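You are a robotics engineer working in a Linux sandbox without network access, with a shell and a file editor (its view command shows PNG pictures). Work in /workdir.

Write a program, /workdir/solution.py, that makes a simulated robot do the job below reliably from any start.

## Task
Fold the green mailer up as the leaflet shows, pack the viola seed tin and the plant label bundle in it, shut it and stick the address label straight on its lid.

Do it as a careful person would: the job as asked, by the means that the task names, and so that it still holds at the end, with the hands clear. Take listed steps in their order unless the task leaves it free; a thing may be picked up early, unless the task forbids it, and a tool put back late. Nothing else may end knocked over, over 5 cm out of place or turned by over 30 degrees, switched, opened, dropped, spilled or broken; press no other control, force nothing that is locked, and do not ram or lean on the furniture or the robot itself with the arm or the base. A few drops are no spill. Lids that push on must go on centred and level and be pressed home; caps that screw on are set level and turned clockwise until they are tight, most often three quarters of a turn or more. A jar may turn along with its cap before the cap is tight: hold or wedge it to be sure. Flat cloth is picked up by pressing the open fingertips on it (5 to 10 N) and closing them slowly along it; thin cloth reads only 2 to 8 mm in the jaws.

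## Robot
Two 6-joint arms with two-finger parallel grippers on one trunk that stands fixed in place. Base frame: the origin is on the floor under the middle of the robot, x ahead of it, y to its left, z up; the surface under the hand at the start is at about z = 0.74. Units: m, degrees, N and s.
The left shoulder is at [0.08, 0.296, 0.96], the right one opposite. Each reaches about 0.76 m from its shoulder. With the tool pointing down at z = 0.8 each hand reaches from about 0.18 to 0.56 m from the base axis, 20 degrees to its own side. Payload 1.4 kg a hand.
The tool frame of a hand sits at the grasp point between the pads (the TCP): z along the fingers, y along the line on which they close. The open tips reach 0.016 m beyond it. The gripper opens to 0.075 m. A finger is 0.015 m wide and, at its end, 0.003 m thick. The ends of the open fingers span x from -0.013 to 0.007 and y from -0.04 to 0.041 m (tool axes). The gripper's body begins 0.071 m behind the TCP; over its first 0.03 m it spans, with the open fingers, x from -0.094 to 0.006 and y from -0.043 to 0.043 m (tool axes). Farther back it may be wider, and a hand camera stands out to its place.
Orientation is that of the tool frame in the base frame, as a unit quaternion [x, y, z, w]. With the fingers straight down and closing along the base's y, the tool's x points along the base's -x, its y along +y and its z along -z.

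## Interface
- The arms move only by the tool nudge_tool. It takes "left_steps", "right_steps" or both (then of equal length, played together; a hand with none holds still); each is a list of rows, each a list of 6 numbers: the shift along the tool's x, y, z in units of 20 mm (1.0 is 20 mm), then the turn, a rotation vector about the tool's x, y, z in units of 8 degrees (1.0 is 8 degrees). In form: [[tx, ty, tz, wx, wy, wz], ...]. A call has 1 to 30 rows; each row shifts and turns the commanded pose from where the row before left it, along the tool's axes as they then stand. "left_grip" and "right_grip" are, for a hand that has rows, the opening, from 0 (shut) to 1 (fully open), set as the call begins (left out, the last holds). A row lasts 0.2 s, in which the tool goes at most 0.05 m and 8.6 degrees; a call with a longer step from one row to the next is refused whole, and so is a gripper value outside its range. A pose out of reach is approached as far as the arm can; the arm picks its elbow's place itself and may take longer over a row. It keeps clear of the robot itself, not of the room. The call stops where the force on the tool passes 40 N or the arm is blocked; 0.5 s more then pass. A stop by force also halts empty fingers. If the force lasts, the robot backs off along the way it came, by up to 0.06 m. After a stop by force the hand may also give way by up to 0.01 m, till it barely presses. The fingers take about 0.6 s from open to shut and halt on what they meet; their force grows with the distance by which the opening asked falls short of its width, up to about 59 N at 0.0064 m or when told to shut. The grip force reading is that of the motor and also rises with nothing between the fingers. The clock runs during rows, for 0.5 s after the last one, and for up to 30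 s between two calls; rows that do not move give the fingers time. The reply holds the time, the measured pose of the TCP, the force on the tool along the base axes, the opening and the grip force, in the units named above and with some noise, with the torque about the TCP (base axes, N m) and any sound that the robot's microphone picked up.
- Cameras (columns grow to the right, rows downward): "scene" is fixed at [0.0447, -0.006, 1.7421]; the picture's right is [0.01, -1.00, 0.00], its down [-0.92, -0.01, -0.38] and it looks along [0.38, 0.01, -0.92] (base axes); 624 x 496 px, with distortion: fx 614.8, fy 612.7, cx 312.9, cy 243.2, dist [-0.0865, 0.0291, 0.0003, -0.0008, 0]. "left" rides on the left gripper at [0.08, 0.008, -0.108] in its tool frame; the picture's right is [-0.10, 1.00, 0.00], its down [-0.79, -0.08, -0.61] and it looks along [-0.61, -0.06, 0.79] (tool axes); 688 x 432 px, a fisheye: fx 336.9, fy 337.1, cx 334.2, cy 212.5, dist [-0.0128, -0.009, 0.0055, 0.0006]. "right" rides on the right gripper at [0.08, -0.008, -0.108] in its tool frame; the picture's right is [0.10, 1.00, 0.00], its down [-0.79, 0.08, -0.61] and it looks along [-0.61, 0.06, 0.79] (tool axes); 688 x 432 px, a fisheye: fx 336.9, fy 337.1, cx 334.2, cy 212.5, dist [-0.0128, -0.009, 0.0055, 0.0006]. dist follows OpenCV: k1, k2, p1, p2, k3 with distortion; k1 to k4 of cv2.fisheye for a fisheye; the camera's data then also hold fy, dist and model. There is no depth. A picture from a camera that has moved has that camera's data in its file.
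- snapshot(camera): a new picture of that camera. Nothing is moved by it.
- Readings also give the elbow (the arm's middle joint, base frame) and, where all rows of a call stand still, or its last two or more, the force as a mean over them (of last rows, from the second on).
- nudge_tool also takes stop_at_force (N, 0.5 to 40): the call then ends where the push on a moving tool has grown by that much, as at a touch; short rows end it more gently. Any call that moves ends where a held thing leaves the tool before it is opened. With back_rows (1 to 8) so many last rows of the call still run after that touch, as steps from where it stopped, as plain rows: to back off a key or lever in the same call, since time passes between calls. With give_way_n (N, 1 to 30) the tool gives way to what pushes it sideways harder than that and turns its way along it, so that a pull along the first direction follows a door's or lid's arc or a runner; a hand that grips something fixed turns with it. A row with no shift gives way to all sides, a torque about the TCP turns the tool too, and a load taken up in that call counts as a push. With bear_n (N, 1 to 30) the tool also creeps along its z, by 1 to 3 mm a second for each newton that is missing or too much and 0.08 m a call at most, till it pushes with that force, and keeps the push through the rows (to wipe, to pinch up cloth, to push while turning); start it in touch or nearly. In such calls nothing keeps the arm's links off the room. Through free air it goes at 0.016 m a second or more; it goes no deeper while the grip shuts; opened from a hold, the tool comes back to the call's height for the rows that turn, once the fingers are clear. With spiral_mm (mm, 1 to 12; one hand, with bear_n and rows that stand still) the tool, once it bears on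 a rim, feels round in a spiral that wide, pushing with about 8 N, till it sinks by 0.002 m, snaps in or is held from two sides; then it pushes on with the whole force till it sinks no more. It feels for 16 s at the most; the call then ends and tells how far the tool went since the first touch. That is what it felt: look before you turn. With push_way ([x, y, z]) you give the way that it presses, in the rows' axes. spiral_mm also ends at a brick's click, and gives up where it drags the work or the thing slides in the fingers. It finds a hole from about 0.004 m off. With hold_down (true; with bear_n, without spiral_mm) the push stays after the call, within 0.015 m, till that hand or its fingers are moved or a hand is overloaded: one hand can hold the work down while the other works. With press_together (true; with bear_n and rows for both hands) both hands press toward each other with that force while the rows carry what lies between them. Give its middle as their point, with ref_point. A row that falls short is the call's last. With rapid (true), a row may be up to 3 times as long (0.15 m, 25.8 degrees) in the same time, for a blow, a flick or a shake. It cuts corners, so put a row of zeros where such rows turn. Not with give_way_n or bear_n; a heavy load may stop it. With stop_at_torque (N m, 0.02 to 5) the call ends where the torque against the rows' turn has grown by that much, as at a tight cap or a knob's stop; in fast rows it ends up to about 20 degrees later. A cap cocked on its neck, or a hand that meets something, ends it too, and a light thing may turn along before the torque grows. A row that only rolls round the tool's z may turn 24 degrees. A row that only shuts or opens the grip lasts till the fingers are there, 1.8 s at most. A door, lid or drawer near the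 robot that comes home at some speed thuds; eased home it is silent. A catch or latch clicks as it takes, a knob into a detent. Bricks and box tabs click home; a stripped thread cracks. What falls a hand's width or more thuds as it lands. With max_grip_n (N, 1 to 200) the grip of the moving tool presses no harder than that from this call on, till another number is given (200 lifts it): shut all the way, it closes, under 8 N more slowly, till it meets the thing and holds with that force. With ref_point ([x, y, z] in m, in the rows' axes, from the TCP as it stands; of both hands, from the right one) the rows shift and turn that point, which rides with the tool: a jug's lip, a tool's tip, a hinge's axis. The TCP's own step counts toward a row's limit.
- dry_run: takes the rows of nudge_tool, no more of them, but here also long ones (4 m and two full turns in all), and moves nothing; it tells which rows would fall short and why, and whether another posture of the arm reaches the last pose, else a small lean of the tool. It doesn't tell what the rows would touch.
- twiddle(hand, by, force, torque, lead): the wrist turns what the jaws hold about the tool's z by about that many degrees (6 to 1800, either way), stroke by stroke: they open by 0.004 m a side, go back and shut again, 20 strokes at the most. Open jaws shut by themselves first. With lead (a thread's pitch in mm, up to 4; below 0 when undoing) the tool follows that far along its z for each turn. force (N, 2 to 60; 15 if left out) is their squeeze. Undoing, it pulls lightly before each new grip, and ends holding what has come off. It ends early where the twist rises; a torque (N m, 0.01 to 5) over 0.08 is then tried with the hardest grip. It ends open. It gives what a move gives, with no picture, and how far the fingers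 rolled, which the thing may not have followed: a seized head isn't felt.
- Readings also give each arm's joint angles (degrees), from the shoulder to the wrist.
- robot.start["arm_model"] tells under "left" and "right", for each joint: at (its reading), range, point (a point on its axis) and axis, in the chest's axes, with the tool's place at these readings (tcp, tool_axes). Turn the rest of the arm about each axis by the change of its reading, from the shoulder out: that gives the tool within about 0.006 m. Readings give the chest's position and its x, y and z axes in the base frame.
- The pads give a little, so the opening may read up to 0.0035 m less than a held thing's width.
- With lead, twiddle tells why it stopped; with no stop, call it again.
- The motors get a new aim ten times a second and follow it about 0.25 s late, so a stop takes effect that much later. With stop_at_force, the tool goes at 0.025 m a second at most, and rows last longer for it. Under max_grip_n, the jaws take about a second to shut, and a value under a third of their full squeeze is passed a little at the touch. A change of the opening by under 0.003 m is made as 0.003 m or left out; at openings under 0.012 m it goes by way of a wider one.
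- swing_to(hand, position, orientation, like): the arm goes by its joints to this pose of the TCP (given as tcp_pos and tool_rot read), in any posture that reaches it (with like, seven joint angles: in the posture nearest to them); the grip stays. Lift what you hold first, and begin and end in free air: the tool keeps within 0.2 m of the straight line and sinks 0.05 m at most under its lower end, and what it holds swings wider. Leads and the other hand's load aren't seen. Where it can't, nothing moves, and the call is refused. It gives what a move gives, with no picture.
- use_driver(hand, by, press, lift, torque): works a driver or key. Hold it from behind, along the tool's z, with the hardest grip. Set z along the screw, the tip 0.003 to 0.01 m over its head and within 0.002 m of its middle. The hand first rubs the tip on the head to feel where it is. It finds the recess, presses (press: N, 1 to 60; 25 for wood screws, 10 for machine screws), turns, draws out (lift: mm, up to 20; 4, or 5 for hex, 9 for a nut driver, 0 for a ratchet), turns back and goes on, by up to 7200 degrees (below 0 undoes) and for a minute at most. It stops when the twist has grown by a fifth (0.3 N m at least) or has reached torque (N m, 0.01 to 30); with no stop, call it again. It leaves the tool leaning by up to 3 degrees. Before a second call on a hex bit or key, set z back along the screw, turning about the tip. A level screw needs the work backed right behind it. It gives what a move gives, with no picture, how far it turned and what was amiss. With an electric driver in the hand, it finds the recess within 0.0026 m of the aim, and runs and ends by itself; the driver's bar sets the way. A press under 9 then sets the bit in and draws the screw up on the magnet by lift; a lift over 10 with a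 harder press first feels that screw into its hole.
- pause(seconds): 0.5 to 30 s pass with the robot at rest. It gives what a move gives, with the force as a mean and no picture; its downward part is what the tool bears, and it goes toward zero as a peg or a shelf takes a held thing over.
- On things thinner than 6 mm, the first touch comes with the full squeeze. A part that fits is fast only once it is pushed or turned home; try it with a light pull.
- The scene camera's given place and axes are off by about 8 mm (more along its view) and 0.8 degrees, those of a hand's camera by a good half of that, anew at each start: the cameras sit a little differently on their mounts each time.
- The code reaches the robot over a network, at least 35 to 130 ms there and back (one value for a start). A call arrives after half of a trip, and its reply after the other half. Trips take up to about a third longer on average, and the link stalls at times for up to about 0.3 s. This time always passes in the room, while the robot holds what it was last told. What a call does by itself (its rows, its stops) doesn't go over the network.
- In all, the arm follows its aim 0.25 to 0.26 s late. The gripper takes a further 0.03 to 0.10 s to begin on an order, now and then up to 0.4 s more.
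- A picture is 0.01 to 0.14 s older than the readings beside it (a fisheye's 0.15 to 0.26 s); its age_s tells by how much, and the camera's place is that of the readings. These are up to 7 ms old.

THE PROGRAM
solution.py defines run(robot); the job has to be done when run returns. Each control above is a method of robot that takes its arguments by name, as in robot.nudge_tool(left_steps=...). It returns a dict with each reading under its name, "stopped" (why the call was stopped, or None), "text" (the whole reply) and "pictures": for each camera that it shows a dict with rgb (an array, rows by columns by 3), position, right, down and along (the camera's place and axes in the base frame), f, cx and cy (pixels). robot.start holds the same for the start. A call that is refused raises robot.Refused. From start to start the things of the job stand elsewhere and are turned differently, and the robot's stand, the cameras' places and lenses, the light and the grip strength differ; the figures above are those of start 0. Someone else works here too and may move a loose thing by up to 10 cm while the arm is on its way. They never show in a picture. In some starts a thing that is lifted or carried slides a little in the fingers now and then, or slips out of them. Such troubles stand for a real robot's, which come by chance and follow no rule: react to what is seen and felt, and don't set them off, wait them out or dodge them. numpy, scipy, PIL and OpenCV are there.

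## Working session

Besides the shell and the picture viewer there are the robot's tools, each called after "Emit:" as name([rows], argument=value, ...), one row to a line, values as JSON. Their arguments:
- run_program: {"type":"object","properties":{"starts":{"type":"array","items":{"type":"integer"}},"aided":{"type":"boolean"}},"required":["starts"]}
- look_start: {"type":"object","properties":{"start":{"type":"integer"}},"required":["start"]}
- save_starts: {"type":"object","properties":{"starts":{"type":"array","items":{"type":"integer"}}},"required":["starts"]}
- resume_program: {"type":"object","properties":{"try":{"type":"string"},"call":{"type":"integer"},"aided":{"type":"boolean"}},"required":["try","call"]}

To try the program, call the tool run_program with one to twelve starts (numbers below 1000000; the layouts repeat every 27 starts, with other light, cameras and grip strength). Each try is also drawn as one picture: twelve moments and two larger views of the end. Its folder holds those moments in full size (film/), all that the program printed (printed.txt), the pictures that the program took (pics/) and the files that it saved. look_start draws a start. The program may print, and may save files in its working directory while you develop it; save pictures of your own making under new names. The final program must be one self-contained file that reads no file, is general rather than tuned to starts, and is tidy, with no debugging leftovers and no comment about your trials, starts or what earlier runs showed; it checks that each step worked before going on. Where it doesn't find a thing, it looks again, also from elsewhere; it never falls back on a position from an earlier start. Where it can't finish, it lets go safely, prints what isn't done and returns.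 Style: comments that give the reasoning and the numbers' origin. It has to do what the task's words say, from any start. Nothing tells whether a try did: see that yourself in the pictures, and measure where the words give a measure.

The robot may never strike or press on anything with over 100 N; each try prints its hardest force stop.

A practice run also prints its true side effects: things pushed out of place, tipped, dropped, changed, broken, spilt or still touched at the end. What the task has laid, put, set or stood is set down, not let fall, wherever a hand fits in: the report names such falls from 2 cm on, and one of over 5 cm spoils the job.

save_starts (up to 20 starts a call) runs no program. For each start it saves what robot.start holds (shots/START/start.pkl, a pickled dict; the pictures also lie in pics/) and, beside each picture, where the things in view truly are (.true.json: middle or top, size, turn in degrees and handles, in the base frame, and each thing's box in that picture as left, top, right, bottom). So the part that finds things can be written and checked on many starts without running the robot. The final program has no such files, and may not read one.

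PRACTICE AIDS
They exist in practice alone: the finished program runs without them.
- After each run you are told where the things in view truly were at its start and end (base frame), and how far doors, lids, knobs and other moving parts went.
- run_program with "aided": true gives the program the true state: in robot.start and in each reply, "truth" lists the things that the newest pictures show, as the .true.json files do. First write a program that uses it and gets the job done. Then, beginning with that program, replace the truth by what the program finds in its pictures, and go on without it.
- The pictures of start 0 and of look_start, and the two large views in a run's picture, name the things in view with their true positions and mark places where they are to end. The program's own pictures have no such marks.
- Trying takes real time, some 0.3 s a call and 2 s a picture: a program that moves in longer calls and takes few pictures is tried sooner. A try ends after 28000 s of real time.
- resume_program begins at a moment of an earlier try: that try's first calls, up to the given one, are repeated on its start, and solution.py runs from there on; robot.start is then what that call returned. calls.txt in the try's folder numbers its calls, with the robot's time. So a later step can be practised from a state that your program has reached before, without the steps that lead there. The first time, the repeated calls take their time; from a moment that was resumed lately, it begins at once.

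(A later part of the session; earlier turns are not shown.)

```bash
cd /workdir && cat src/8_pack.py
```

```text
# ---------------------------------------------------------------------------- packing and shutting

# The fingers thicken to 15 mm at the rim's height and the upright lid leaves the wrist little
# room. So the tin goes to the back with the hand leaning away from the lid, and the bundle before it.
BERTHS = {TIN: (vec(15, -10, 0), 14), BUNDLE: (vec(-25, -5, 0), -3)}
# The hand's lean along the thing. Quite upright, it could only just reach over the tray.
PITCH_COSTS = {10: 0, 20: 10, 35: 25, 0: 25}
GRIP_HEIGHT = 7  # of the fingertips above the thing's underside
IN_THE_JAWS = 0.45  # with the fingers beside it, a thing only correlates by about 0.65
LANE = 265  # the v at which a hand, turned any way, passes the lid's wing
SHUT = 83  # the pictures put a shut lid at 85 to 89 degrees, and one that has sprung up under 80

Grip = namedtuple('Grip', 'thing frame point turn pitch')


def on_lid(lid, turn, force=0, off=0):
    return To(spot('lid', TUCK_U - 29, 10, -off, back=90, lid=lid), turn, -force * Z)


class Packer(Folder):
    """From the finished tray to the shut box."""

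    def __init__(self, robot):
        super().__init__(robot)
        self.grip = None

    def grip_for(self, thing, frame):
        """A grip across a thing that is in reach and clear of the mailer."""
        arm, card = self.left, self.mailer.dots()
        options = []
        for pitch, roll, flip in grid(list(PITCH_COSTS), (0, -12, 12, -24, 24), (0, 180)):
            turn = about(Z, flip) @ about(X, roll) @ leaning(pitch, 0)
            q = arm.joints_at(To(GRIP_HEIGHT * Z, turn), frame)
            centres, radii = arm.balls(q)
            room = (np.minimum(norm(centres[:, None] - card).min(1), self.room.clearance(centres)) - radii).min()
            room = min(room, arm.chest_room(chest_guards(*arm.told_pose(q))))
            spare = min(leeway(q).min(), leeway(arm.joints_at(To(-85 * turn[:, 2], turn), frame)).min() + 8)
            cost = PITCH_COSTS[pitch] + 1.2 * abs(roll) + 5 * max(0, 14 - spare) + 3 * max(0, 15 - room) - spare / 10
            options.append((cost, Grip(thing, frame, GRIP_HEIGHT * Z, turn, pitch)))
        return min(options, key=lambda option: option[0])[1]

    def by_the_lane(self, end, turn, height):
        """A way for the left hand round the lid's wing; it turns while it is well clear."""
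        start = self.at(self.left)
        if norm((end - start)[:2]) < 40 and norm(rotvec_of(self.mailer.frame[1] @ turn @ self.left.aim[1].T)) < 0.5:
            return []
        return [To(vec(start[0], max(start[1], LANE), height)), To(vec(end[0], max(end[1], LANE), height), turn)]

    def carrier(self):
        """The hand that has a thing in it. The pads give a little, so the opening reads up to 3.5 mm short."""
        if self.grip and (self.grip.thing is LABEL or abs(self.left.gap + 1 - self.grip.thing.width) < 4):
            return self.hand_for(self.grip.thing)
        return None

    def put_back(self):
        """Set down what is in the hand where it was taken from."""
        arm, grip = self.carrier(), self.grip
        self.go(arm, To(grip.point + 100 * Z, grip.turn), To(grip.point + 15 * Z), To(grip.point, rows=4), frame=grip.frame)
        self.go(arm, To(rows=3), To(grip.point - 70 * grip.turn[:, 2]), frame=grip.frame, gap=min(OPEN, arm.gap + 20))
        self.grip = None

    def pick(self, thing):
        arm, gap, grips = self.left, min(OPEN, thing.width + 22), []

        def approach(frame):
            grips.append(self.grip_for(thing, frame))
            origin, axes = self.mailer.frame
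            turn = axes.T @ frame[1] @ grips[-1].turn
            above = (frame[0] - origin) @ axes + GRIP_HEIGHT * Z - 90 * turn[:, 2]
            self.go(arm, *self.by_the_lane(above, turn, 105), To(above, turn), gap=gap, stride=35, still=AT_REST)

        frame = self.hover(thing, approach)
        grip = grips[-1]._replace(frame=frame)
        # With a sideways lean, one open finger hangs lower than the other.
        low = max(GRIP_HEIGHT, 2 + gap / 2 * abs(grip.turn[2, 1]))
        self.go(arm, To(low * Z - 25 * grip.turn[:, 2], grip.turn), To(low * Z, rows=4), frame=frame, still=1)
        self.go(arm, To(GRIP_HEIGHT * Z, rows=3), frame=frame, gap=0, squeeze=25, still=4)
        seen = locate(thing, self.picture(arm.name), frame, 60)
        self.mark(f'gripped score {seen.score:.2f} {seen.shift} {seen.yaw:.0f}')
        self.check(seen.score > IN_THE_JAWS and abs(seen.shift[0]) < 12, f'the {thing.name} is not in the middle of the jaws')
        self.grip = grip
        self.check(self.carrier(), f'the jaws missed the {thing.name}')

    def stow(self, thing, pitch):
        """It is carried just high enough to pass over what lies about, and lifted beside the tray."""
        arm, (berth, lean) = self.left, BERTHS[thing]
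        turn = about(Y, -lean) @ leaning(0, -pitch, -90)
        # The lower edge of the tilted thing meets the floor first.
        seat = berth + (THICKNESS + GRIP_HEIGHT + thing.width / 2 * abs(np.sin(np.radians(lean)))) * Z
        above, beside = seat + 72 * about(Y, -lean) @ Z, vec(-10, 195, 44)
        start = self.at(arm)
        if start[1] > 110 or start[0] > 60:
            self.go(arm, To(vec(*start[:2], max(start[2], 44))), *self.by_the_lane(beside, turn, 44), To(beside, turn), stride=25)
            self.check(self.carrier(), f'the {thing.name} slipped from the jaws')
            self.go(arm, To(beside + 41 * Z))
        self.go(arm, To(above, turn), stride=25, still=AT_REST // 2)
        seen = self.sight_at(thing, [self.picture(arm.name)], self.at(arm) - GRIP_HEIGHT * Z, 40, about(Y, -lean))
        self.mark(f'above score {seen.score:.2f} {seen.shift} {seen.yaw:.0f}')
        slid = seen.shift[1] * Y * (seen.score > IN_THE_JAWS)
        self.go(arm, To(above - slid), To(0.2 * above + 0.8 * seat - slid), To(seat - slid - 1 * Z, rows=4), stride=10, still=1)
        self.mark('seated')
        self.check(self.carrier(), f'the {thing.name} slipped from the jaws')
        self.check(self.at(arm)[2] < seat[2] + 12, f'the {thing.name} did not go down into the tray')
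        self.go(arm, gap=thing.width + 5.5, still=3)
        if thing is TIN:  # a little higher the rear finger is above it, and the front one can push it home
            self.go(arm, To(seat - slid + 6 * Z, rows=2), still=1)
            self.go(arm, To(vec(-4, berth[1], 13), rows=4), tip=finger(-21), gap=42, still=1)
            self.mark('pushed')
            self.go(arm, To(vec(-10, berth[1], 16), rows=3), tip=finger(-21), gap=thing.width + 5.5 if self.carrier() else None)
        self.grip = None
        self.go(arm, To(above + 15 * Z), stride=12, still=1)

    def in_tray(self, thing, pictures):
        seen = self.sight_at(thing, pictures, THICKNESS * Z, 45)
        self.mark(f'score {seen.score:.2f} {seen.shift}')
        return seen.score

    def pack(self, thing):
        """One that has slipped from the jaws may have landed in the tray."""
        arm = self.left
        if self.carrier() or self.in_tray(thing, self.pictures) < thing.sure:
            if not self.carrier():
                pitch = min(10, self.grip_for(thing, self.room.places[thing]).pitch)
                self.place_for(Packer.stow, {(thing, pitch): 0}, reaching_in=True)
                self.pick(thing)
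            self.stow(thing, self.grip.pitch)
            from_above = self.picture(arm.name)
            self.go(arm, To(vec(-20, 150, 110)))
            self.ready(arm)
            self.look()
            self.check(self.in_tray(thing, [from_above]) > 0.5, f'the {thing.name} does not show in the tray')
        self.loose.remove(thing)
        del self.room.places[thing]

    def fold_tuck(self, arm, farthest=145):
        """Pinched from the side and rolled over its crease; a push would only shut the lid."""
        self.hold_side(self.other(arm))
        now, approach = self.angles(arm), unit(vec(0.02, 1, 0.25))

        def on_tuck(angle, away=0):
            angles = dict(back=now['back'], lid=now['lid'], tuck=angle)
            point, turn = jaws_on('tuck', TUCK_U + 33, 55, approach, -1, **angles)
            # Beyond a right angle, a push on the flap no longer bends the lid.
            return To(point + away * approach, turn, np.interp(angle, (85, 115), (0, 7)) * facing('tuck', **angles))

        halfway = To(vec(20, 180, 230), pointing(-unit(vec(0, 1, 1.2)), -X))
        # The wrist's roll ends short of an unfolded flap, so the jaws begin 20 degrees on.
        first = max(20, now['tuck'])
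        self.go(arm, halfway, on_tuck(now['tuck'], 60)._replace(turn=on_tuck(first).turn), gap=44, stride=30)
        self.go(arm, To(on_tuck(now['tuck']).point), stride=12, still=1)
        self.pinch(arm, 40, on_tuck(first)._replace(rows=4), between=(1, 10))  # held askew, it reads thicker
        self.expect(arm, lid=4, tuck=70)
        self.go(arm, *[on_tuck(a) for a in np.linspace(first, farthest, 14)[1:]], still=1)
        self.hold_still(arm, 15)
        self.go(arm, *[on_tuck(a) for a in np.linspace(farthest, 0.58 * farthest, 7)[1:]])
        self.go(arm, To(rows=2), on_tuck(0.58 * farthest, 60), gap=26)
        self.go(arm, halfway._replace(point=vec(0, 200, 190)), READY, stride=30)
        self.leave_side(self.other(arm))
        self.confirm(arm, tuck=52)

    def start_wing(self, arm):
        """Its heel clears the side wall by 1 mm, and not at all once a push has bent the lid forward.
        So the first part of the turn is made in the jaws, with the lid held back."""
        def turned(wing, lid):
            angles = dict(back=90, lid=lid, wing=wing)
            return To(*jaws_on('wing', 170, 104, folded('wing', angles)[1] @ vec(0.65, 0.75, 0), **angles))

        self.grip_wing(arm, 40)
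        self.expect(arm, wing=35, lid=0)
        self.go(arm, *[turned(a, -9) for a in (0, 15, 30, 45, 60)], turned(66, 0), stride=6, still=1)
        self.hold_still(arm, 8)
        self.go(arm, turned(40, 5), stride=6)
        self.let_go(arm, 30, 60)
        self.ready(arm)
        self.confirm(arm, wing=18)

    def fold_wing(self, arm, farthest=145):
        """It should come to rest at a right angle: beyond 95 degrees it is in the tuck flap's way."""
        self.hold_side(self.other(arm))
        if self.angles(arm)['wing'] < 30:
            self.start_wing(arm)
        now = self.angles(arm)

        def behind(angle, share=1.0, off=4):
            # The lid gives some degrees under the push.
            angles = dict(back=now['back'], lid=now['lid'] + 4 * share * np.cos(np.radians(angle)), wing=angle)
            return To(spot('wing', 166, WING_V + 40, -off, **angles), leaning(np.interp(angle, (0, 150), (-5, 38)), -50),
                      4 * share * facing('wing', **angles))

        # The finger is 20 mm wide at its end, and the lid's lean is only known to 5 degrees.
        start, clear = behind(10, 0, 26), behind(80, 0, 20).point
        self.go(arm, To(vec(10, 200, 150), start.turn), To(start.point + vec(3, 45, 30)), start, gap=0, still=1)
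        self.expect(arm, wing=92)
        self.go(arm, *[behind(a) for a in np.linspace(25, farthest, 13)], still=1)
        self.mark('wing')
        self.wait(15)
        self.go(arm, *[behind(a, (a - 85) / (farthest - 85)) for a in np.linspace(farthest, 85, 5)], To(clear, push=0),
                To(clear + vec(-10, 70, 30)), READY)
        self.leave_side(self.other(arm))
        self.confirm(arm, wing=80)

    def tuck_in(self, arm):
        """The flap only clears the front wall when bent beyond 106 degrees. One fingertip presses on
        it and so brings the lid down; the other then comes on the lid, and the fork holds the corner bent."""
        now = self.angles(arm)

        def on_tuck(lid, tuck, lean, force=0, off=0, rows=2):
            return To(spot('tuck', TUCK_U + 25, 10, -off, back=now['back'], lid=max(lid, now['lid']), tuck=tuck),
                      leaning(lean, -10, -90), -force * Z, rows)

        def front(gap):
            return vec(3, -gap / 2 - 1, 16)

        def rear(gap):
            return vec(3, gap / 2, 16)

        lid, tuck = now['lid'], now['tuck']
        self.go(arm, To(vec(0, 170, 220), leaning(6, -10, -90)), on_tuck(lid, tuck, 6, 0, 35, None), on_tuck(lid, tuck, 6, 0, 8),
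                tip=front(40), gap=40, stride=30)
        self.go(arm, on_tuck(lid, tuck, 6), on_tuck(lid, max(tuck, 88), 6, 3), on_tuck(lid + 2, 100, 6, 6),
                on_tuck(lid + 7, 108, 6, 8.5), tip=front(40), still=1)
        self.mark('press')
        self.go(arm, *[on_tuck(max(a, lid + 10), *rest) for a, *rest in ((20, 108, 6, 7), (32, 103, 6, 5), (43, 100, 8, 4))],
                tip=front(40), still=1)
        self.mark('43')
        self.go(arm, on_tuck(48, 120, 17, 3.5, rows=3), tip=front(28), gap=28, still=2)
        self.mark('fork')
        self.go(arm, on_tuck(60, 120, 26, 3, rows=3), tip=front(28), still=1)
        self.mark('60')
        for gap in (28, 22, 16):  # a flap that has landed on the wall's top keeps the hand up, and is bent more
            self.go(arm, on_tuck(74, 118, 34, 3, rows=3), tip=front(28), gap=gap, still=1)
            self.mark('in')
            if inside := self.at(arm)[2] < self.aimed_at(arm)[2] + 11:
                break
        self.check(inside, 'the tuck flap did not clear the front wall')
        # Let go now, the lid would spring up again. So the rear finger stays on it while the hand
        # turns upright, which lifts the front finger out. Once that is above the wall the jaws
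        # open wide, or else the corner may stay wedged in them.
        self.go(arm, on_lid(78, leaning(34, -10, -90), 3)._replace(rows=2), on_lid(79, leaning(17, -10, -90), 5),
                tip=rear(34), gap=34, still=1)
        self.mark('half')
        self.go(arm, on_lid(79, leaning(8, -10, -90), 5)._replace(rows=2), on_lid(79, leaning(-4, -10, -90), 5),
                tip=rear(52), gap=52, still=1)
        self.mark('upright')
        self.press_home(arm, leaning(-4, -10, -90), rear(52))

    def press_home(self, arm, turn, tip):
        """The flap's friction on the front wall then keeps the lid shut."""
        self.expect(arm, lid=91, tuck=88)
        self.go(arm, on_lid(90, turn, 5)._replace(rows=5), on_lid(90, turn, 10)._replace(rows=3), tip=tip, still=1)
        self.mark('pressed')
        self.wait(15)
        self.go(arm, on_lid(90, turn), on_lid(90, turn, off=60), READY, tip=tip)
        self.confirm(arm, lid=SHUT)

    def press_lid(self, arm):
        lid, turn = self.angles(arm)['lid'] + self.angles(arm)['back'] - 90, leaning(8, -5)
        self.go(arm, on_lid(lid, turn, off=50), on_lid(lid, turn, off=8), gap=0)
        self.press_home(arm, turn, TIP)

    def shut(self, arm):
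        if self.angles(arm)['lid'] < 64:
            self.tuck_in(arm)
        else:
            self.press_lid(arm)
        self.lock(arm, wing=90, wing_r=90, tuck=88)
```

```bash
cd /workdir && cat src/1_base.py src/A_job.py
```

```text
"""Fold the green mailer, pack it, shut it and label it.

Lengths are in mm, forces in N and angles in degrees; only joint angles are in radians.

The mailer's frame has its origin under the middle of the floor panel, u toward the lid,
v to the left and z up. Every motion is written once, for the left hand in that frame, and
is mirrored in v for the right hand.
"""
import re
from collections import namedtuple
from contextlib import suppress
from copy import copy

import cv2
import numpy as np
from scipy import ndimage
from scipy.optimize import least_squares
from scipy.spatial import KDTree
from scipy.spatial.transform import Rotation

X, Y, Z = np.eye(3)
MIRROR = np.diag([1.0, -1.0, 1.0])
DOWN = np.diag([-1.0, 1.0, -1.0])  # fingers down, closing along v, camera toward the robot
TABLE_Z = 740.0


class Trouble(Exception):
    """A step did not go as meant."""


# ---------------------------------------------------------------------------- geometry

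def vec(*values):
    return np.array(values, float)


def norm(v):
    return np.linalg.norm(v, axis=-1)


def unit(v):
    v = np.asarray(v, float)
    return v / (norm(v)[..., None] + 1e-12)


def rotation(rotvec):
    x, y, z = rotvec
    angle = np.sqrt(x * x + y * y + z * z) + 1e-12
    k = np.array([[0, -z, y], [z, 0, -x], [-y, x, 0]]) / angle
    return np.eye(3) + np.sin(angle) * k + (1 - np.cos(angle)) * k @ k


def rotvec_of(matrix):
    return Rotation.from_matrix(matrix).as_rotvec()


def about(axis, degrees):
    return rotation(axis * np.radians(degrees))


def flat_frame(x, y, yaw, z=TABLE_Z):
    """Origin and axes of something that lies level."""
    return vec(x, y, z), about(Z, yaw)


def grid(*ticks):
    return np.stack(np.meshgrid(*ticks, indexing='ij'), -1).reshape(-1, len(ticks)).astype(float)


def leaning(along_u, along_v, yaw=0):
    """Tool down, turned by yaw, its fingers then swung toward +u and +v by these angles."""
    return rotation(np.radians([along_v, -along_u, 0])) @ about(Z, yaw) @ DOWN


def pointing(fingers, closing):
    """Tool with its fingers along one direction, closing as nearly as can be along the other."""
    z = unit(fingers)
    y = unit(closing - z * (closing @ z))
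    return np.stack([np.cross(y, z), y, z], 1)


# ---------------------------------------------------------------------------- the mailer

THICKNESS = 2.8
FLOOR_U, FLOOR_V = 53.5, 93.3  # the creases round the floor
LID_U, TUCK_U = 114.2, 218.2  # where lid and tuck flap begin
EAR_V, WING_V = 90.0, 81.7  # where ears and lid wings begin
INNER_V, RIM_V = 161.2, 219.0  # where the inner side wall begins and ends

Panel = namedtuple('Panel', 'parent crease outward outline')


def build_panels():
    """The flat blank, as measured in rectified pictures. The right half's names end in _r."""
    def whole(*left):
        return list(left) + [(u, -v) for u, v in reversed(left)]

    panels = {
        'floor': Panel(None, None, None, whole((FLOOR_U, FLOOR_V), (-FLOOR_U, FLOOR_V))),
        'front': Panel('floor', -FLOOR_U * X, -X, whole((-FLOOR_U, EAR_V), (-113.5, EAR_V))),
        'back': Panel('floor', FLOOR_U * X, X, whole((LID_U, EAR_V), (FLOOR_U, EAR_V))),
        'lid': Panel('back', LID_U * X, X, whole((TUCK_U, WING_V), (LID_U, WING_V))),
        'tuck': Panel('lid', TUCK_U * X, X, whole((272.4, 58), (267, 72), (254, 77), (TUCK_U, 77))),
    }
    ear = [(56, EAR_V), (111.5, EAR_V), (110, 114), (95.5, 138), (56, 138)]
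    sides = {
        'front_ear': ('front', EAR_V, [(-u, v) for u, v in reversed(ear)]),
        'back_ear': ('back', EAR_V, ear),
        'wing': ('lid', WING_V, [(117, WING_V), (210.5, WING_V), (192.5, 133.7), (160, 133.7),
                                 (141.5, 120.5), (125, 103.5), (117.5, 90)]),
        'outer': ('floor', FLOOR_V, [(-54.7, FLOOR_V), (54.7, FLOOR_V), (54.7, 154.3), (-54.7, 154.3)]),
        'top': ('outer', 154.3, [(-50.3, 154.3), (50.3, 154.3), (50.3, INNER_V), (-50.3, INNER_V)]),
        'inner': ('top', INNER_V, [(-50.3, INNER_V), (50.3, INNER_V), (47.5, RIM_V), (-47.5, RIM_V)]),
    }
    for name, (parent, v, outline) in sides.items():
        panels[name] = Panel(parent, v * Y, Y, outline)
        panels[name + '_r'] = Panel(parent + '_r' if parent in sides else parent, -v * Y, -Y,
                                    [(a, -b) for a, b in reversed(outline)])
    return panels


PANELS = build_panels()
NAMES = list(PANELS)
CREASES = NAMES[1:]


def lineage(name):
    return [] if name is None else lineage(PANELS[name].parent) + [name]


def folded(name, angles):
    """The shift and turn that take a panel from the flat blank to its folded place."""
    panel = PANELS[name]
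    if panel.parent is None:
        return np.zeros(3), np.eye(3)
    shift, turn = folded(panel.parent, angles)
    hinge = panel.crease + THICKNESS / 2 * Z
    fold = about(vec(panel.outward[1], -panel.outward[0], 0), angles.get(name, 0))
    return shift + turn @ (hinge - fold @ hinge), turn @ fold


def spot(name, u, v, z=THICKNESS / 2, **angles):
    """Where the blank's point (u, v, z) of that panel is at these crease angles."""
    shift, turn = folded(name, angles)
    return shift + turn @ vec(u, v, z)


def facing(name, **angles):
    """The normal of the panel's inner face."""
    return folded(name, angles)[1][:, 2]


def filling(outline, spacing):
    """Evenly spread points inside an outline."""
    corners = np.array(outline, np.float32)
    ticks = [np.arange(low + spacing / 2, high, spacing) for low, high in zip(corners.min(0), corners.max(0))]
    inside = [p for p in grid(*ticks) if cv2.pointPolygonTest(corners, tuple(p), True) > 3]
    return np.array([[*p, THICKNESS / 2] for p in inside]).reshape(-1, 3)


class Mailer:
    """Where the mailer lies and how far each crease is folded."""

    # Every outline is padded to eight edges, so that all panels fit in one array.
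    EDGES = np.array([[[(*p.outline[(i + k) % len(p.outline)], THICKNESS / 2) for k in (0, 1)]
                       for i in range(8)] for p in PANELS.values()])
    DOTS = [filling(p.outline, 16) for p in PANELS.values()]
    CARRIES = {crease: np.array([crease in lineage(name) for name in NAMES]) for crease in CREASES}

    def __init__(self, pose, angles=None):
        self.pose = np.array(pose, float)  # x, y, yaw
        self.angles = {**dict.fromkeys(CREASES, 0.0), **(angles or {})}
        self.frame = origin, axes = flat_frame(*self.pose)
        places = [folded(name, self.angles) for name in NAMES]
        self.shifts = np.array([origin + axes @ shift for shift, _ in places])
        self.turns = np.array([axes @ turn for _, turn in places])
        self.edges = self.shifts[:, None, None] + np.einsum('pij,pekj->peki', self.turns, self.EDGES)

    def with_angles(self, **angles):
        return Mailer(self.pose, {**self.angles, **angles})

    def dots(self):
        return np.vstack([shift + dots @ turn.T for shift, turn, dots in zip(self.shifts, self.turns, self.DOTS)])

    def hinge(self, crease):
        i, panel = NAMES.index(crease), PANELS[crease]
        return (self.shifts[i] + self.turns[i] @ (panel.crease + THICKNESS / 2 * Z),
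                self.turns[i] @ np.cross(panel.outward, Z))


# ---------------------------------------------------------------------------- the whole job

NOMINAL = (400, 0, 0)
POSE_TICKS = np.arange(260, 471, 10), np.arange(-195, 196, 15), np.arange(-36, 37, 4)
POSES, POSE_SHAPE = grid(*POSE_TICKS), tuple(map(len, POSE_TICKS))
# The room wanted at each joint's ends, and how much a degree less counts. A straight elbow has no
# reach left for a push; a wrist at its end merely holds the hand askew, which does no harm up to 30 degrees.
EASY_LOW, EASY_HIGH = JOINT_LOW + np.radians([5, 5, 15, 5, 5, 0]), JOINT_HIGH - np.radians([5, 5, 3, 5, 5, 0])
JOINT_WEIGHT = vec(1, 1, 0.35, 0.5, 0.5, 0.15)


def placed(points, poses):
    """Points of the mailer at its nominal pose, with the mailer at each of these poses."""
    axes = Rotation.from_euler('z', poses[:, 2:], degrees=True).as_matrix()
    return (points - flat_frame(*NOMINAL)[0]) @ axes.transpose(0, 2, 1) + (poses * [1, 1, 0] + TABLE_Z * Z)[:, None]


def thinned(rows, step):
    """One row from each cell of that size."""
    return np.unique(np.rint(rows / step), axis=0, return_index=True)[1]


def cell_of(poses):
    cells = np.rint((poses - POSES[0]) / [ticks[1] - ticks[0] for ticks in POSE_TICKS]).astype(int)
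    return np.ravel_multi_index(np.moveaxis(cells, -1, 0), POSE_SHAPE, mode='clip')


def steps_from(pose, free):
    """How many cells away each pose is, going through free ones only."""
    steps = np.full(POSE_SHAPE, np.inf)
    steps.flat[cell_of(pose)] = 0
    for _ in range(60):
        steps = np.minimum(steps, np.where(free.reshape(POSE_SHAPE), ndimage.minimum_filter(steps, 3) + 1, np.inf))
    return steps.ravel()


class Rehearsal(Labeller):
    """Goes through a step without the robot, to tell what it would be like with the mailer elsewhere."""

    def __init__(self, job, step, *arguments):
        self.__dict__.update(job.__dict__)
        self.left, self.right = self.arms = copy(job.left), copy(job.right)
        self.mailer, self.notes = Mailer(NOMINAL, job.mailer.angles), {arm: [] for arm in self.arms}
        self.card = [self.mailer.dots()]
        self.move({arm: [READY._replace(push=0)] for arm in self.arms}, gap=OPEN / 2)
        step(self, *[getattr(self, a.name) if isinstance(a, Arm) else a for a in arguments])

    def move(self, paths, frame=None, tip=TIP, gap=None, **_):
        for arm, steps in paths.items():
            arm.gap = arm.gap if gap is None else gap
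            for step in steps:
                end, tool, arm.push = arm.goal(step, frame or self.mailer.frame, arm.mirror @ tip)
                arm.aim = tcp, _ = end - tool @ arm.mirror @ tip, tool
                arm.q = arm.joints_for(tcp, tool)
                fingers = [[x, side * (arm.gap / 2 + y), z, r] for x, y, z, r in FINGER_BALLS for side in (-1, 1)]
                balls = np.vstack([fingers, HAND_BALLS])
                balls[:, :3] = tcp + balls[:, :3] @ tool.T
                self.notes[arm].append((tcp, tool, balls, chest_guards(*arm.command(arm.q, arm.push, arm.mirror @ tip))))

    def look(self, *_):
        self.mailer, self.expected = self.mailer.with_angles(**self.expected), {}
        self.card.append(self.mailer.dots())

    def picture(self, camera):
        pass

    def sight_at(self, *_):
        return Sighting(1, None, np.zeros(3), 0)

    def press_side(self, arm):
        pass

    def call(self, control, **arguments):
        return {'stopped': None}

    def check(self, ok, complaint):
        pass

    def costs(self, poses, reaching_in=False):
        """For each pose, the sum of the squares of what is lacking in reach and in room."""
        if len(poses) > 600:  # in batches, to spare memory
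            return np.concatenate([self.costs(part, reaching_in) for part in np.array_split(poses, 20)])
        card, elbow_room = np.vstack(self.card), 55 * reaching_in
        card = card[thinned(card, 22)]
        lacks = [0.5 * (22 + elbow_room - self.room.clearance(placed(card, poses), elbow_room).min(1)),
                 0.5 * (10 + self.room.lookup(self.room.outside, placed(self.mailer.edges[0, :4, 0], poses)).max(1))]
        turns, standing = Rotation.from_euler('z', poses[:, 2:], degrees=True).as_matrix(), KDTree(self.card[0])
        for arm, notes in self.notes.items():
            tcps, tools, balls, guards = map(np.array, zip(*notes))
            some = thinned(np.c_[tcps, 150 * tools.reshape(-1, 9)], 30)
            hand = placed(tcps[some], poses), turns[:, None] @ tools[some]
            q, motor = arm.joints_for(*hand), arm.motor(*hand)
            beyond = np.degrees(np.maximum(EASY_LOW - q, q - EASY_HIGH)).max(1)
            lacks += list((JOINT_WEIGHT * beyond + 0.5 * np.maximum(beyond - 32, 0)).T)
            lacks.append(0.5 * (14 - arm.chest_room(placed(guards[some].reshape(-1, 3), poses).reshape(len(poses), -1, 4, 3)).min(1)))
            balls = balls.reshape(-1, 4)
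            balls = balls[thinned(balls, 16)]
            for room in ((self.room.clearance(placed(balls[:, :3], poses)) - balls[:, 3]).min(1),
                         self.room.clearance(motor).min(1) - MOTOR_RADIUS):
                lacks.append(0.5 * (10 - room) + 0.5 * np.maximum(-room, 0))  # a real knock counts double
            # Where the motor stands depends on the way to the shoulder, so it may meet the upright lid.
            beside_lid = (motor - (poses * [1, 1, 0] + TABLE_Z * Z)[:, None]) @ turns + self.mailer.frame[0]
            lacks.append(0.5 * (4 + 11 * reaching_in + MOTOR_RADIUS - standing.query(beside_lid, distance_upper_bound=50)[0].min(1)))
            pressing = balls[balls[:, 2] < TABLE_Z + 12, :3]
            lacks.append(0.5 * (15 + self.room.lookup(self.room.outside, placed(pressing, poses)).max(1, initial=-99)))
        self.lacks = np.maximum(lacks, 0)
        return (self.lacks ** 2).sum(0)


class Job(Labeller):

    def __init__(self, robot):
        super().__init__(robot)
        self.done = []

    def place_for(self, step, options, reaching_in=False):
        """Shift the mailer to where that step has reach and room enough, unless it has so here.
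        options are the arguments that the step may be given, each with a cost of its own; the best
        of them is returned."""
        for thing in self.loose:
            self.notice(thing, self.pictures, 130)
        self.room.update(self.pictures)
        needs, costs = [(Rehearsal(self, step, *option), extra) for option, extra in options.items()], None
        for patience in (9, 30, 80, np.inf):  # each further shift has to be worth more
            staying = [need.costs(self.mailer.pose[None], reaching_in)[0] + extra for need, extra in needs]
            self.planned(needs[np.argmin(staying)][0], self.mailer.pose, reaching_in)
            if min(staying) < patience:
                break
            if costs is None:  # a shift misses by about a cell, so the neighbours count too
                costs = np.min([ndimage.uniform_filter(need.costs(POSES, reaching_in).reshape(POSE_SHAPE), 3) + extra
                                for need, extra in needs], 0).ravel()
            if not self.shift(costs, min(staying) - patience):
                break
        return list(options)[np.argmin(staying)]

    def shift(self, costs, limit):
        """To the pose that costs least, round what is in the way; not if that costs over the limit."""
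        ways = self.ways_to_shift()
        trials = [Rehearsal(self, *way, vec(*NOMINAL)) for way in ways]
        at_end = np.array([trial.costs(POSES) for trial in trials])
        card = trials[0].card[0][thinned(trials[0].card[0], 22)]
        room = self.room.clearance(placed(card, POSES)).min(1)
        free = room >= min(18, room[cell_of(self.mailer.pose)])
        away = steps_from(self.mailer.pose, free)
        costs = costs + at_end.min(0) / 2 + (away / 9) ** 2 + norm((POSES - NOMINAL) / (40, 60, 16)) ** 2
        goal = POSES[costs.argmin()]
        if costs.min() > limit + 3:
            return False
        to_go = steps_from(goal, free) + norm((POSES - goal) / (100, 100, 30))
        for _ in range(3):
            here = self.mailer.pose
            straight = free[cell_of(here + np.linspace(0.15, 1, 12)[:, None, None] * (POSES - here))].all(0)
            efforts = at_end + [trial.costs(here[None]) for trial in trials]
            best = np.where(straight, to_go + np.sqrt(at_end.min(0)) / 10, np.inf).argmin()
            self.planned(None, POSES[best], goal)
            way, *how = ways[efforts[:, best].argmin()]
            way(self, *how, POSES[best])
            if to_go[best] < 2:
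                break
        return True

    def planned(self, *_):
        pass

    def report(self, text):
        print(text)

    def room_at(self, arm, step):
        centres, radii = arm.balls(arm.joints_at(step, self.mailer.frame))
        return (self.room.clearance(centres) - radii).min()

    def withdraw(self):
        """Take the push out, let go of the card and draw the hands back along their fingers, then
        out to the sides. A hand that cannot go yet tries again once the other has gone."""
        for arm in self.arms:
            arm.resync(arm.sent)
        for arm in 2 * sorted(self.arms, key=lambda arm: arm is self.carrier()):
            try:
                self.move({hand: [To(rows=4)] for hand in self.arms})
                point, turn = arm.local(arm.aim, self.mailer.frame, TIP)
                if point[2] < 100 or point[1] < 150 and point[2] < 230:
                    ways = [To(point - back * turn[:, 2] + up * Z) for back, up in ((70, 10), (50, 40), (30, 70))]
                    self.go(arm, To(rows=2), max(ways, key=lambda way: min(15, self.room_at(arm, way))), stride=12,
                            gap=None if arm is self.carrier() else min(OPEN, arm.gap + 14))
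                u, v, z = self.at(arm)
                self.go(arm, To(vec(u, max(v, READY.point[1]), max(z, 100))))
            except Trouble as trouble:
                self.report(f'While backing off: {trouble}.')
                arm.resync(arm.sent)

    def back_off(self):
        """After a mishap the creases may be anywhere, so it takes a good look."""
        if self.room is None:
            return self.park(*self.arms)
        self.withdraw()
        for arm in self.arms:
            self.settle(arm)
        self.look(*self.side_views(*[arm for arm in self.arms if arm is not self.carrier()]), unsure=True)

    def give_up(self):
        if self.room is not None:
            self.withdraw()
            if self.carrier():
                self.put_back()
        self.park(*self.arms)

    def attempt(self, title, step, options, tries=5):
        for count in range(tries):
            try:
                if count:
                    self.back_off()
                if step in (Job.survey, Job.pack, Job.label):  # these see to the mailer's place themselves
                    step(self, *next(iter(options)))
                else:
                    step(self, *self.place_for(step, options))
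                self.done.append(title)
                return
            except Trouble as trouble:
                self.report(f'While trying to {title}: {trouble}.')
        raise Trouble(f'{tries} tries to {title} failed')

    def steps(self):
        """Each with the arguments that it may be given: where there is a choice, either hand."""
        left, right = {(self.left,): 0}, {(self.right,): 0}
        either, now = {**left, **right}, {arm: self.angles(arm) for arm in self.arms}
        open_sides = {(arm,): 0 for arm in self.arms if arm.own('outer') not in self.locked}
        begun = {(arm,): 0 for arm, in open_sides if now[arm]['top'] + now[arm]['inner'] > 12}
        # A wing that was prised up is flattened again by the hand that folds the back wall by it.
        by_wing = {(arm,): 40 * (now[self.other(arm)]['wing'] > 12) for arm in self.arms}
        return [('find everything', Job.survey, {(): 0}),
                ('lift the back wall', Job.lift_back_wall, by_wing),
                ('fold the back wall', Job.overfold_back_wall, by_wing),
                ('fold the front wall', Job.fold_front_wall, either),
                ('fold the right ears', Job.fold_ears, right),
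                ('fold the left ears', Job.fold_ears, left),
                ('fold one side wall', Job.fold_side, begun or open_sides),
                ('fold the other side wall', Job.fold_side, open_sides),
                ('pack the seed tin', Job.pack, {(TIN,): 0}),
                ('pack the label bundle', Job.pack, {(BUNDLE,): 0}),
                ('fold the tuck flap', Job.fold_tuck, either),
                ('fold the left wing', Job.fold_wing, left),
                ('fold the right wing', Job.fold_wing, right),
                ('shut the lid', Job.shut, either),
                ('stick on the label', Job.label, {(): 0})]

    def finish(self):
        try:
            while len(self.done) < len(self.steps()):
                self.attempt(*self.steps()[len(self.done)])
            print('The mailer is folded, packed, shut and labelled.')
        except (Trouble, ArithmeticError, ValueError, cv2.error) as trouble:
            print(f'Giving up: {trouble}. Not done:', ', '.join(title for title, *_ in self.steps() if title not in self.done))
            with suppress(Trouble):
                self.give_up()


def run(robot):
    Job(robot).finish()
```

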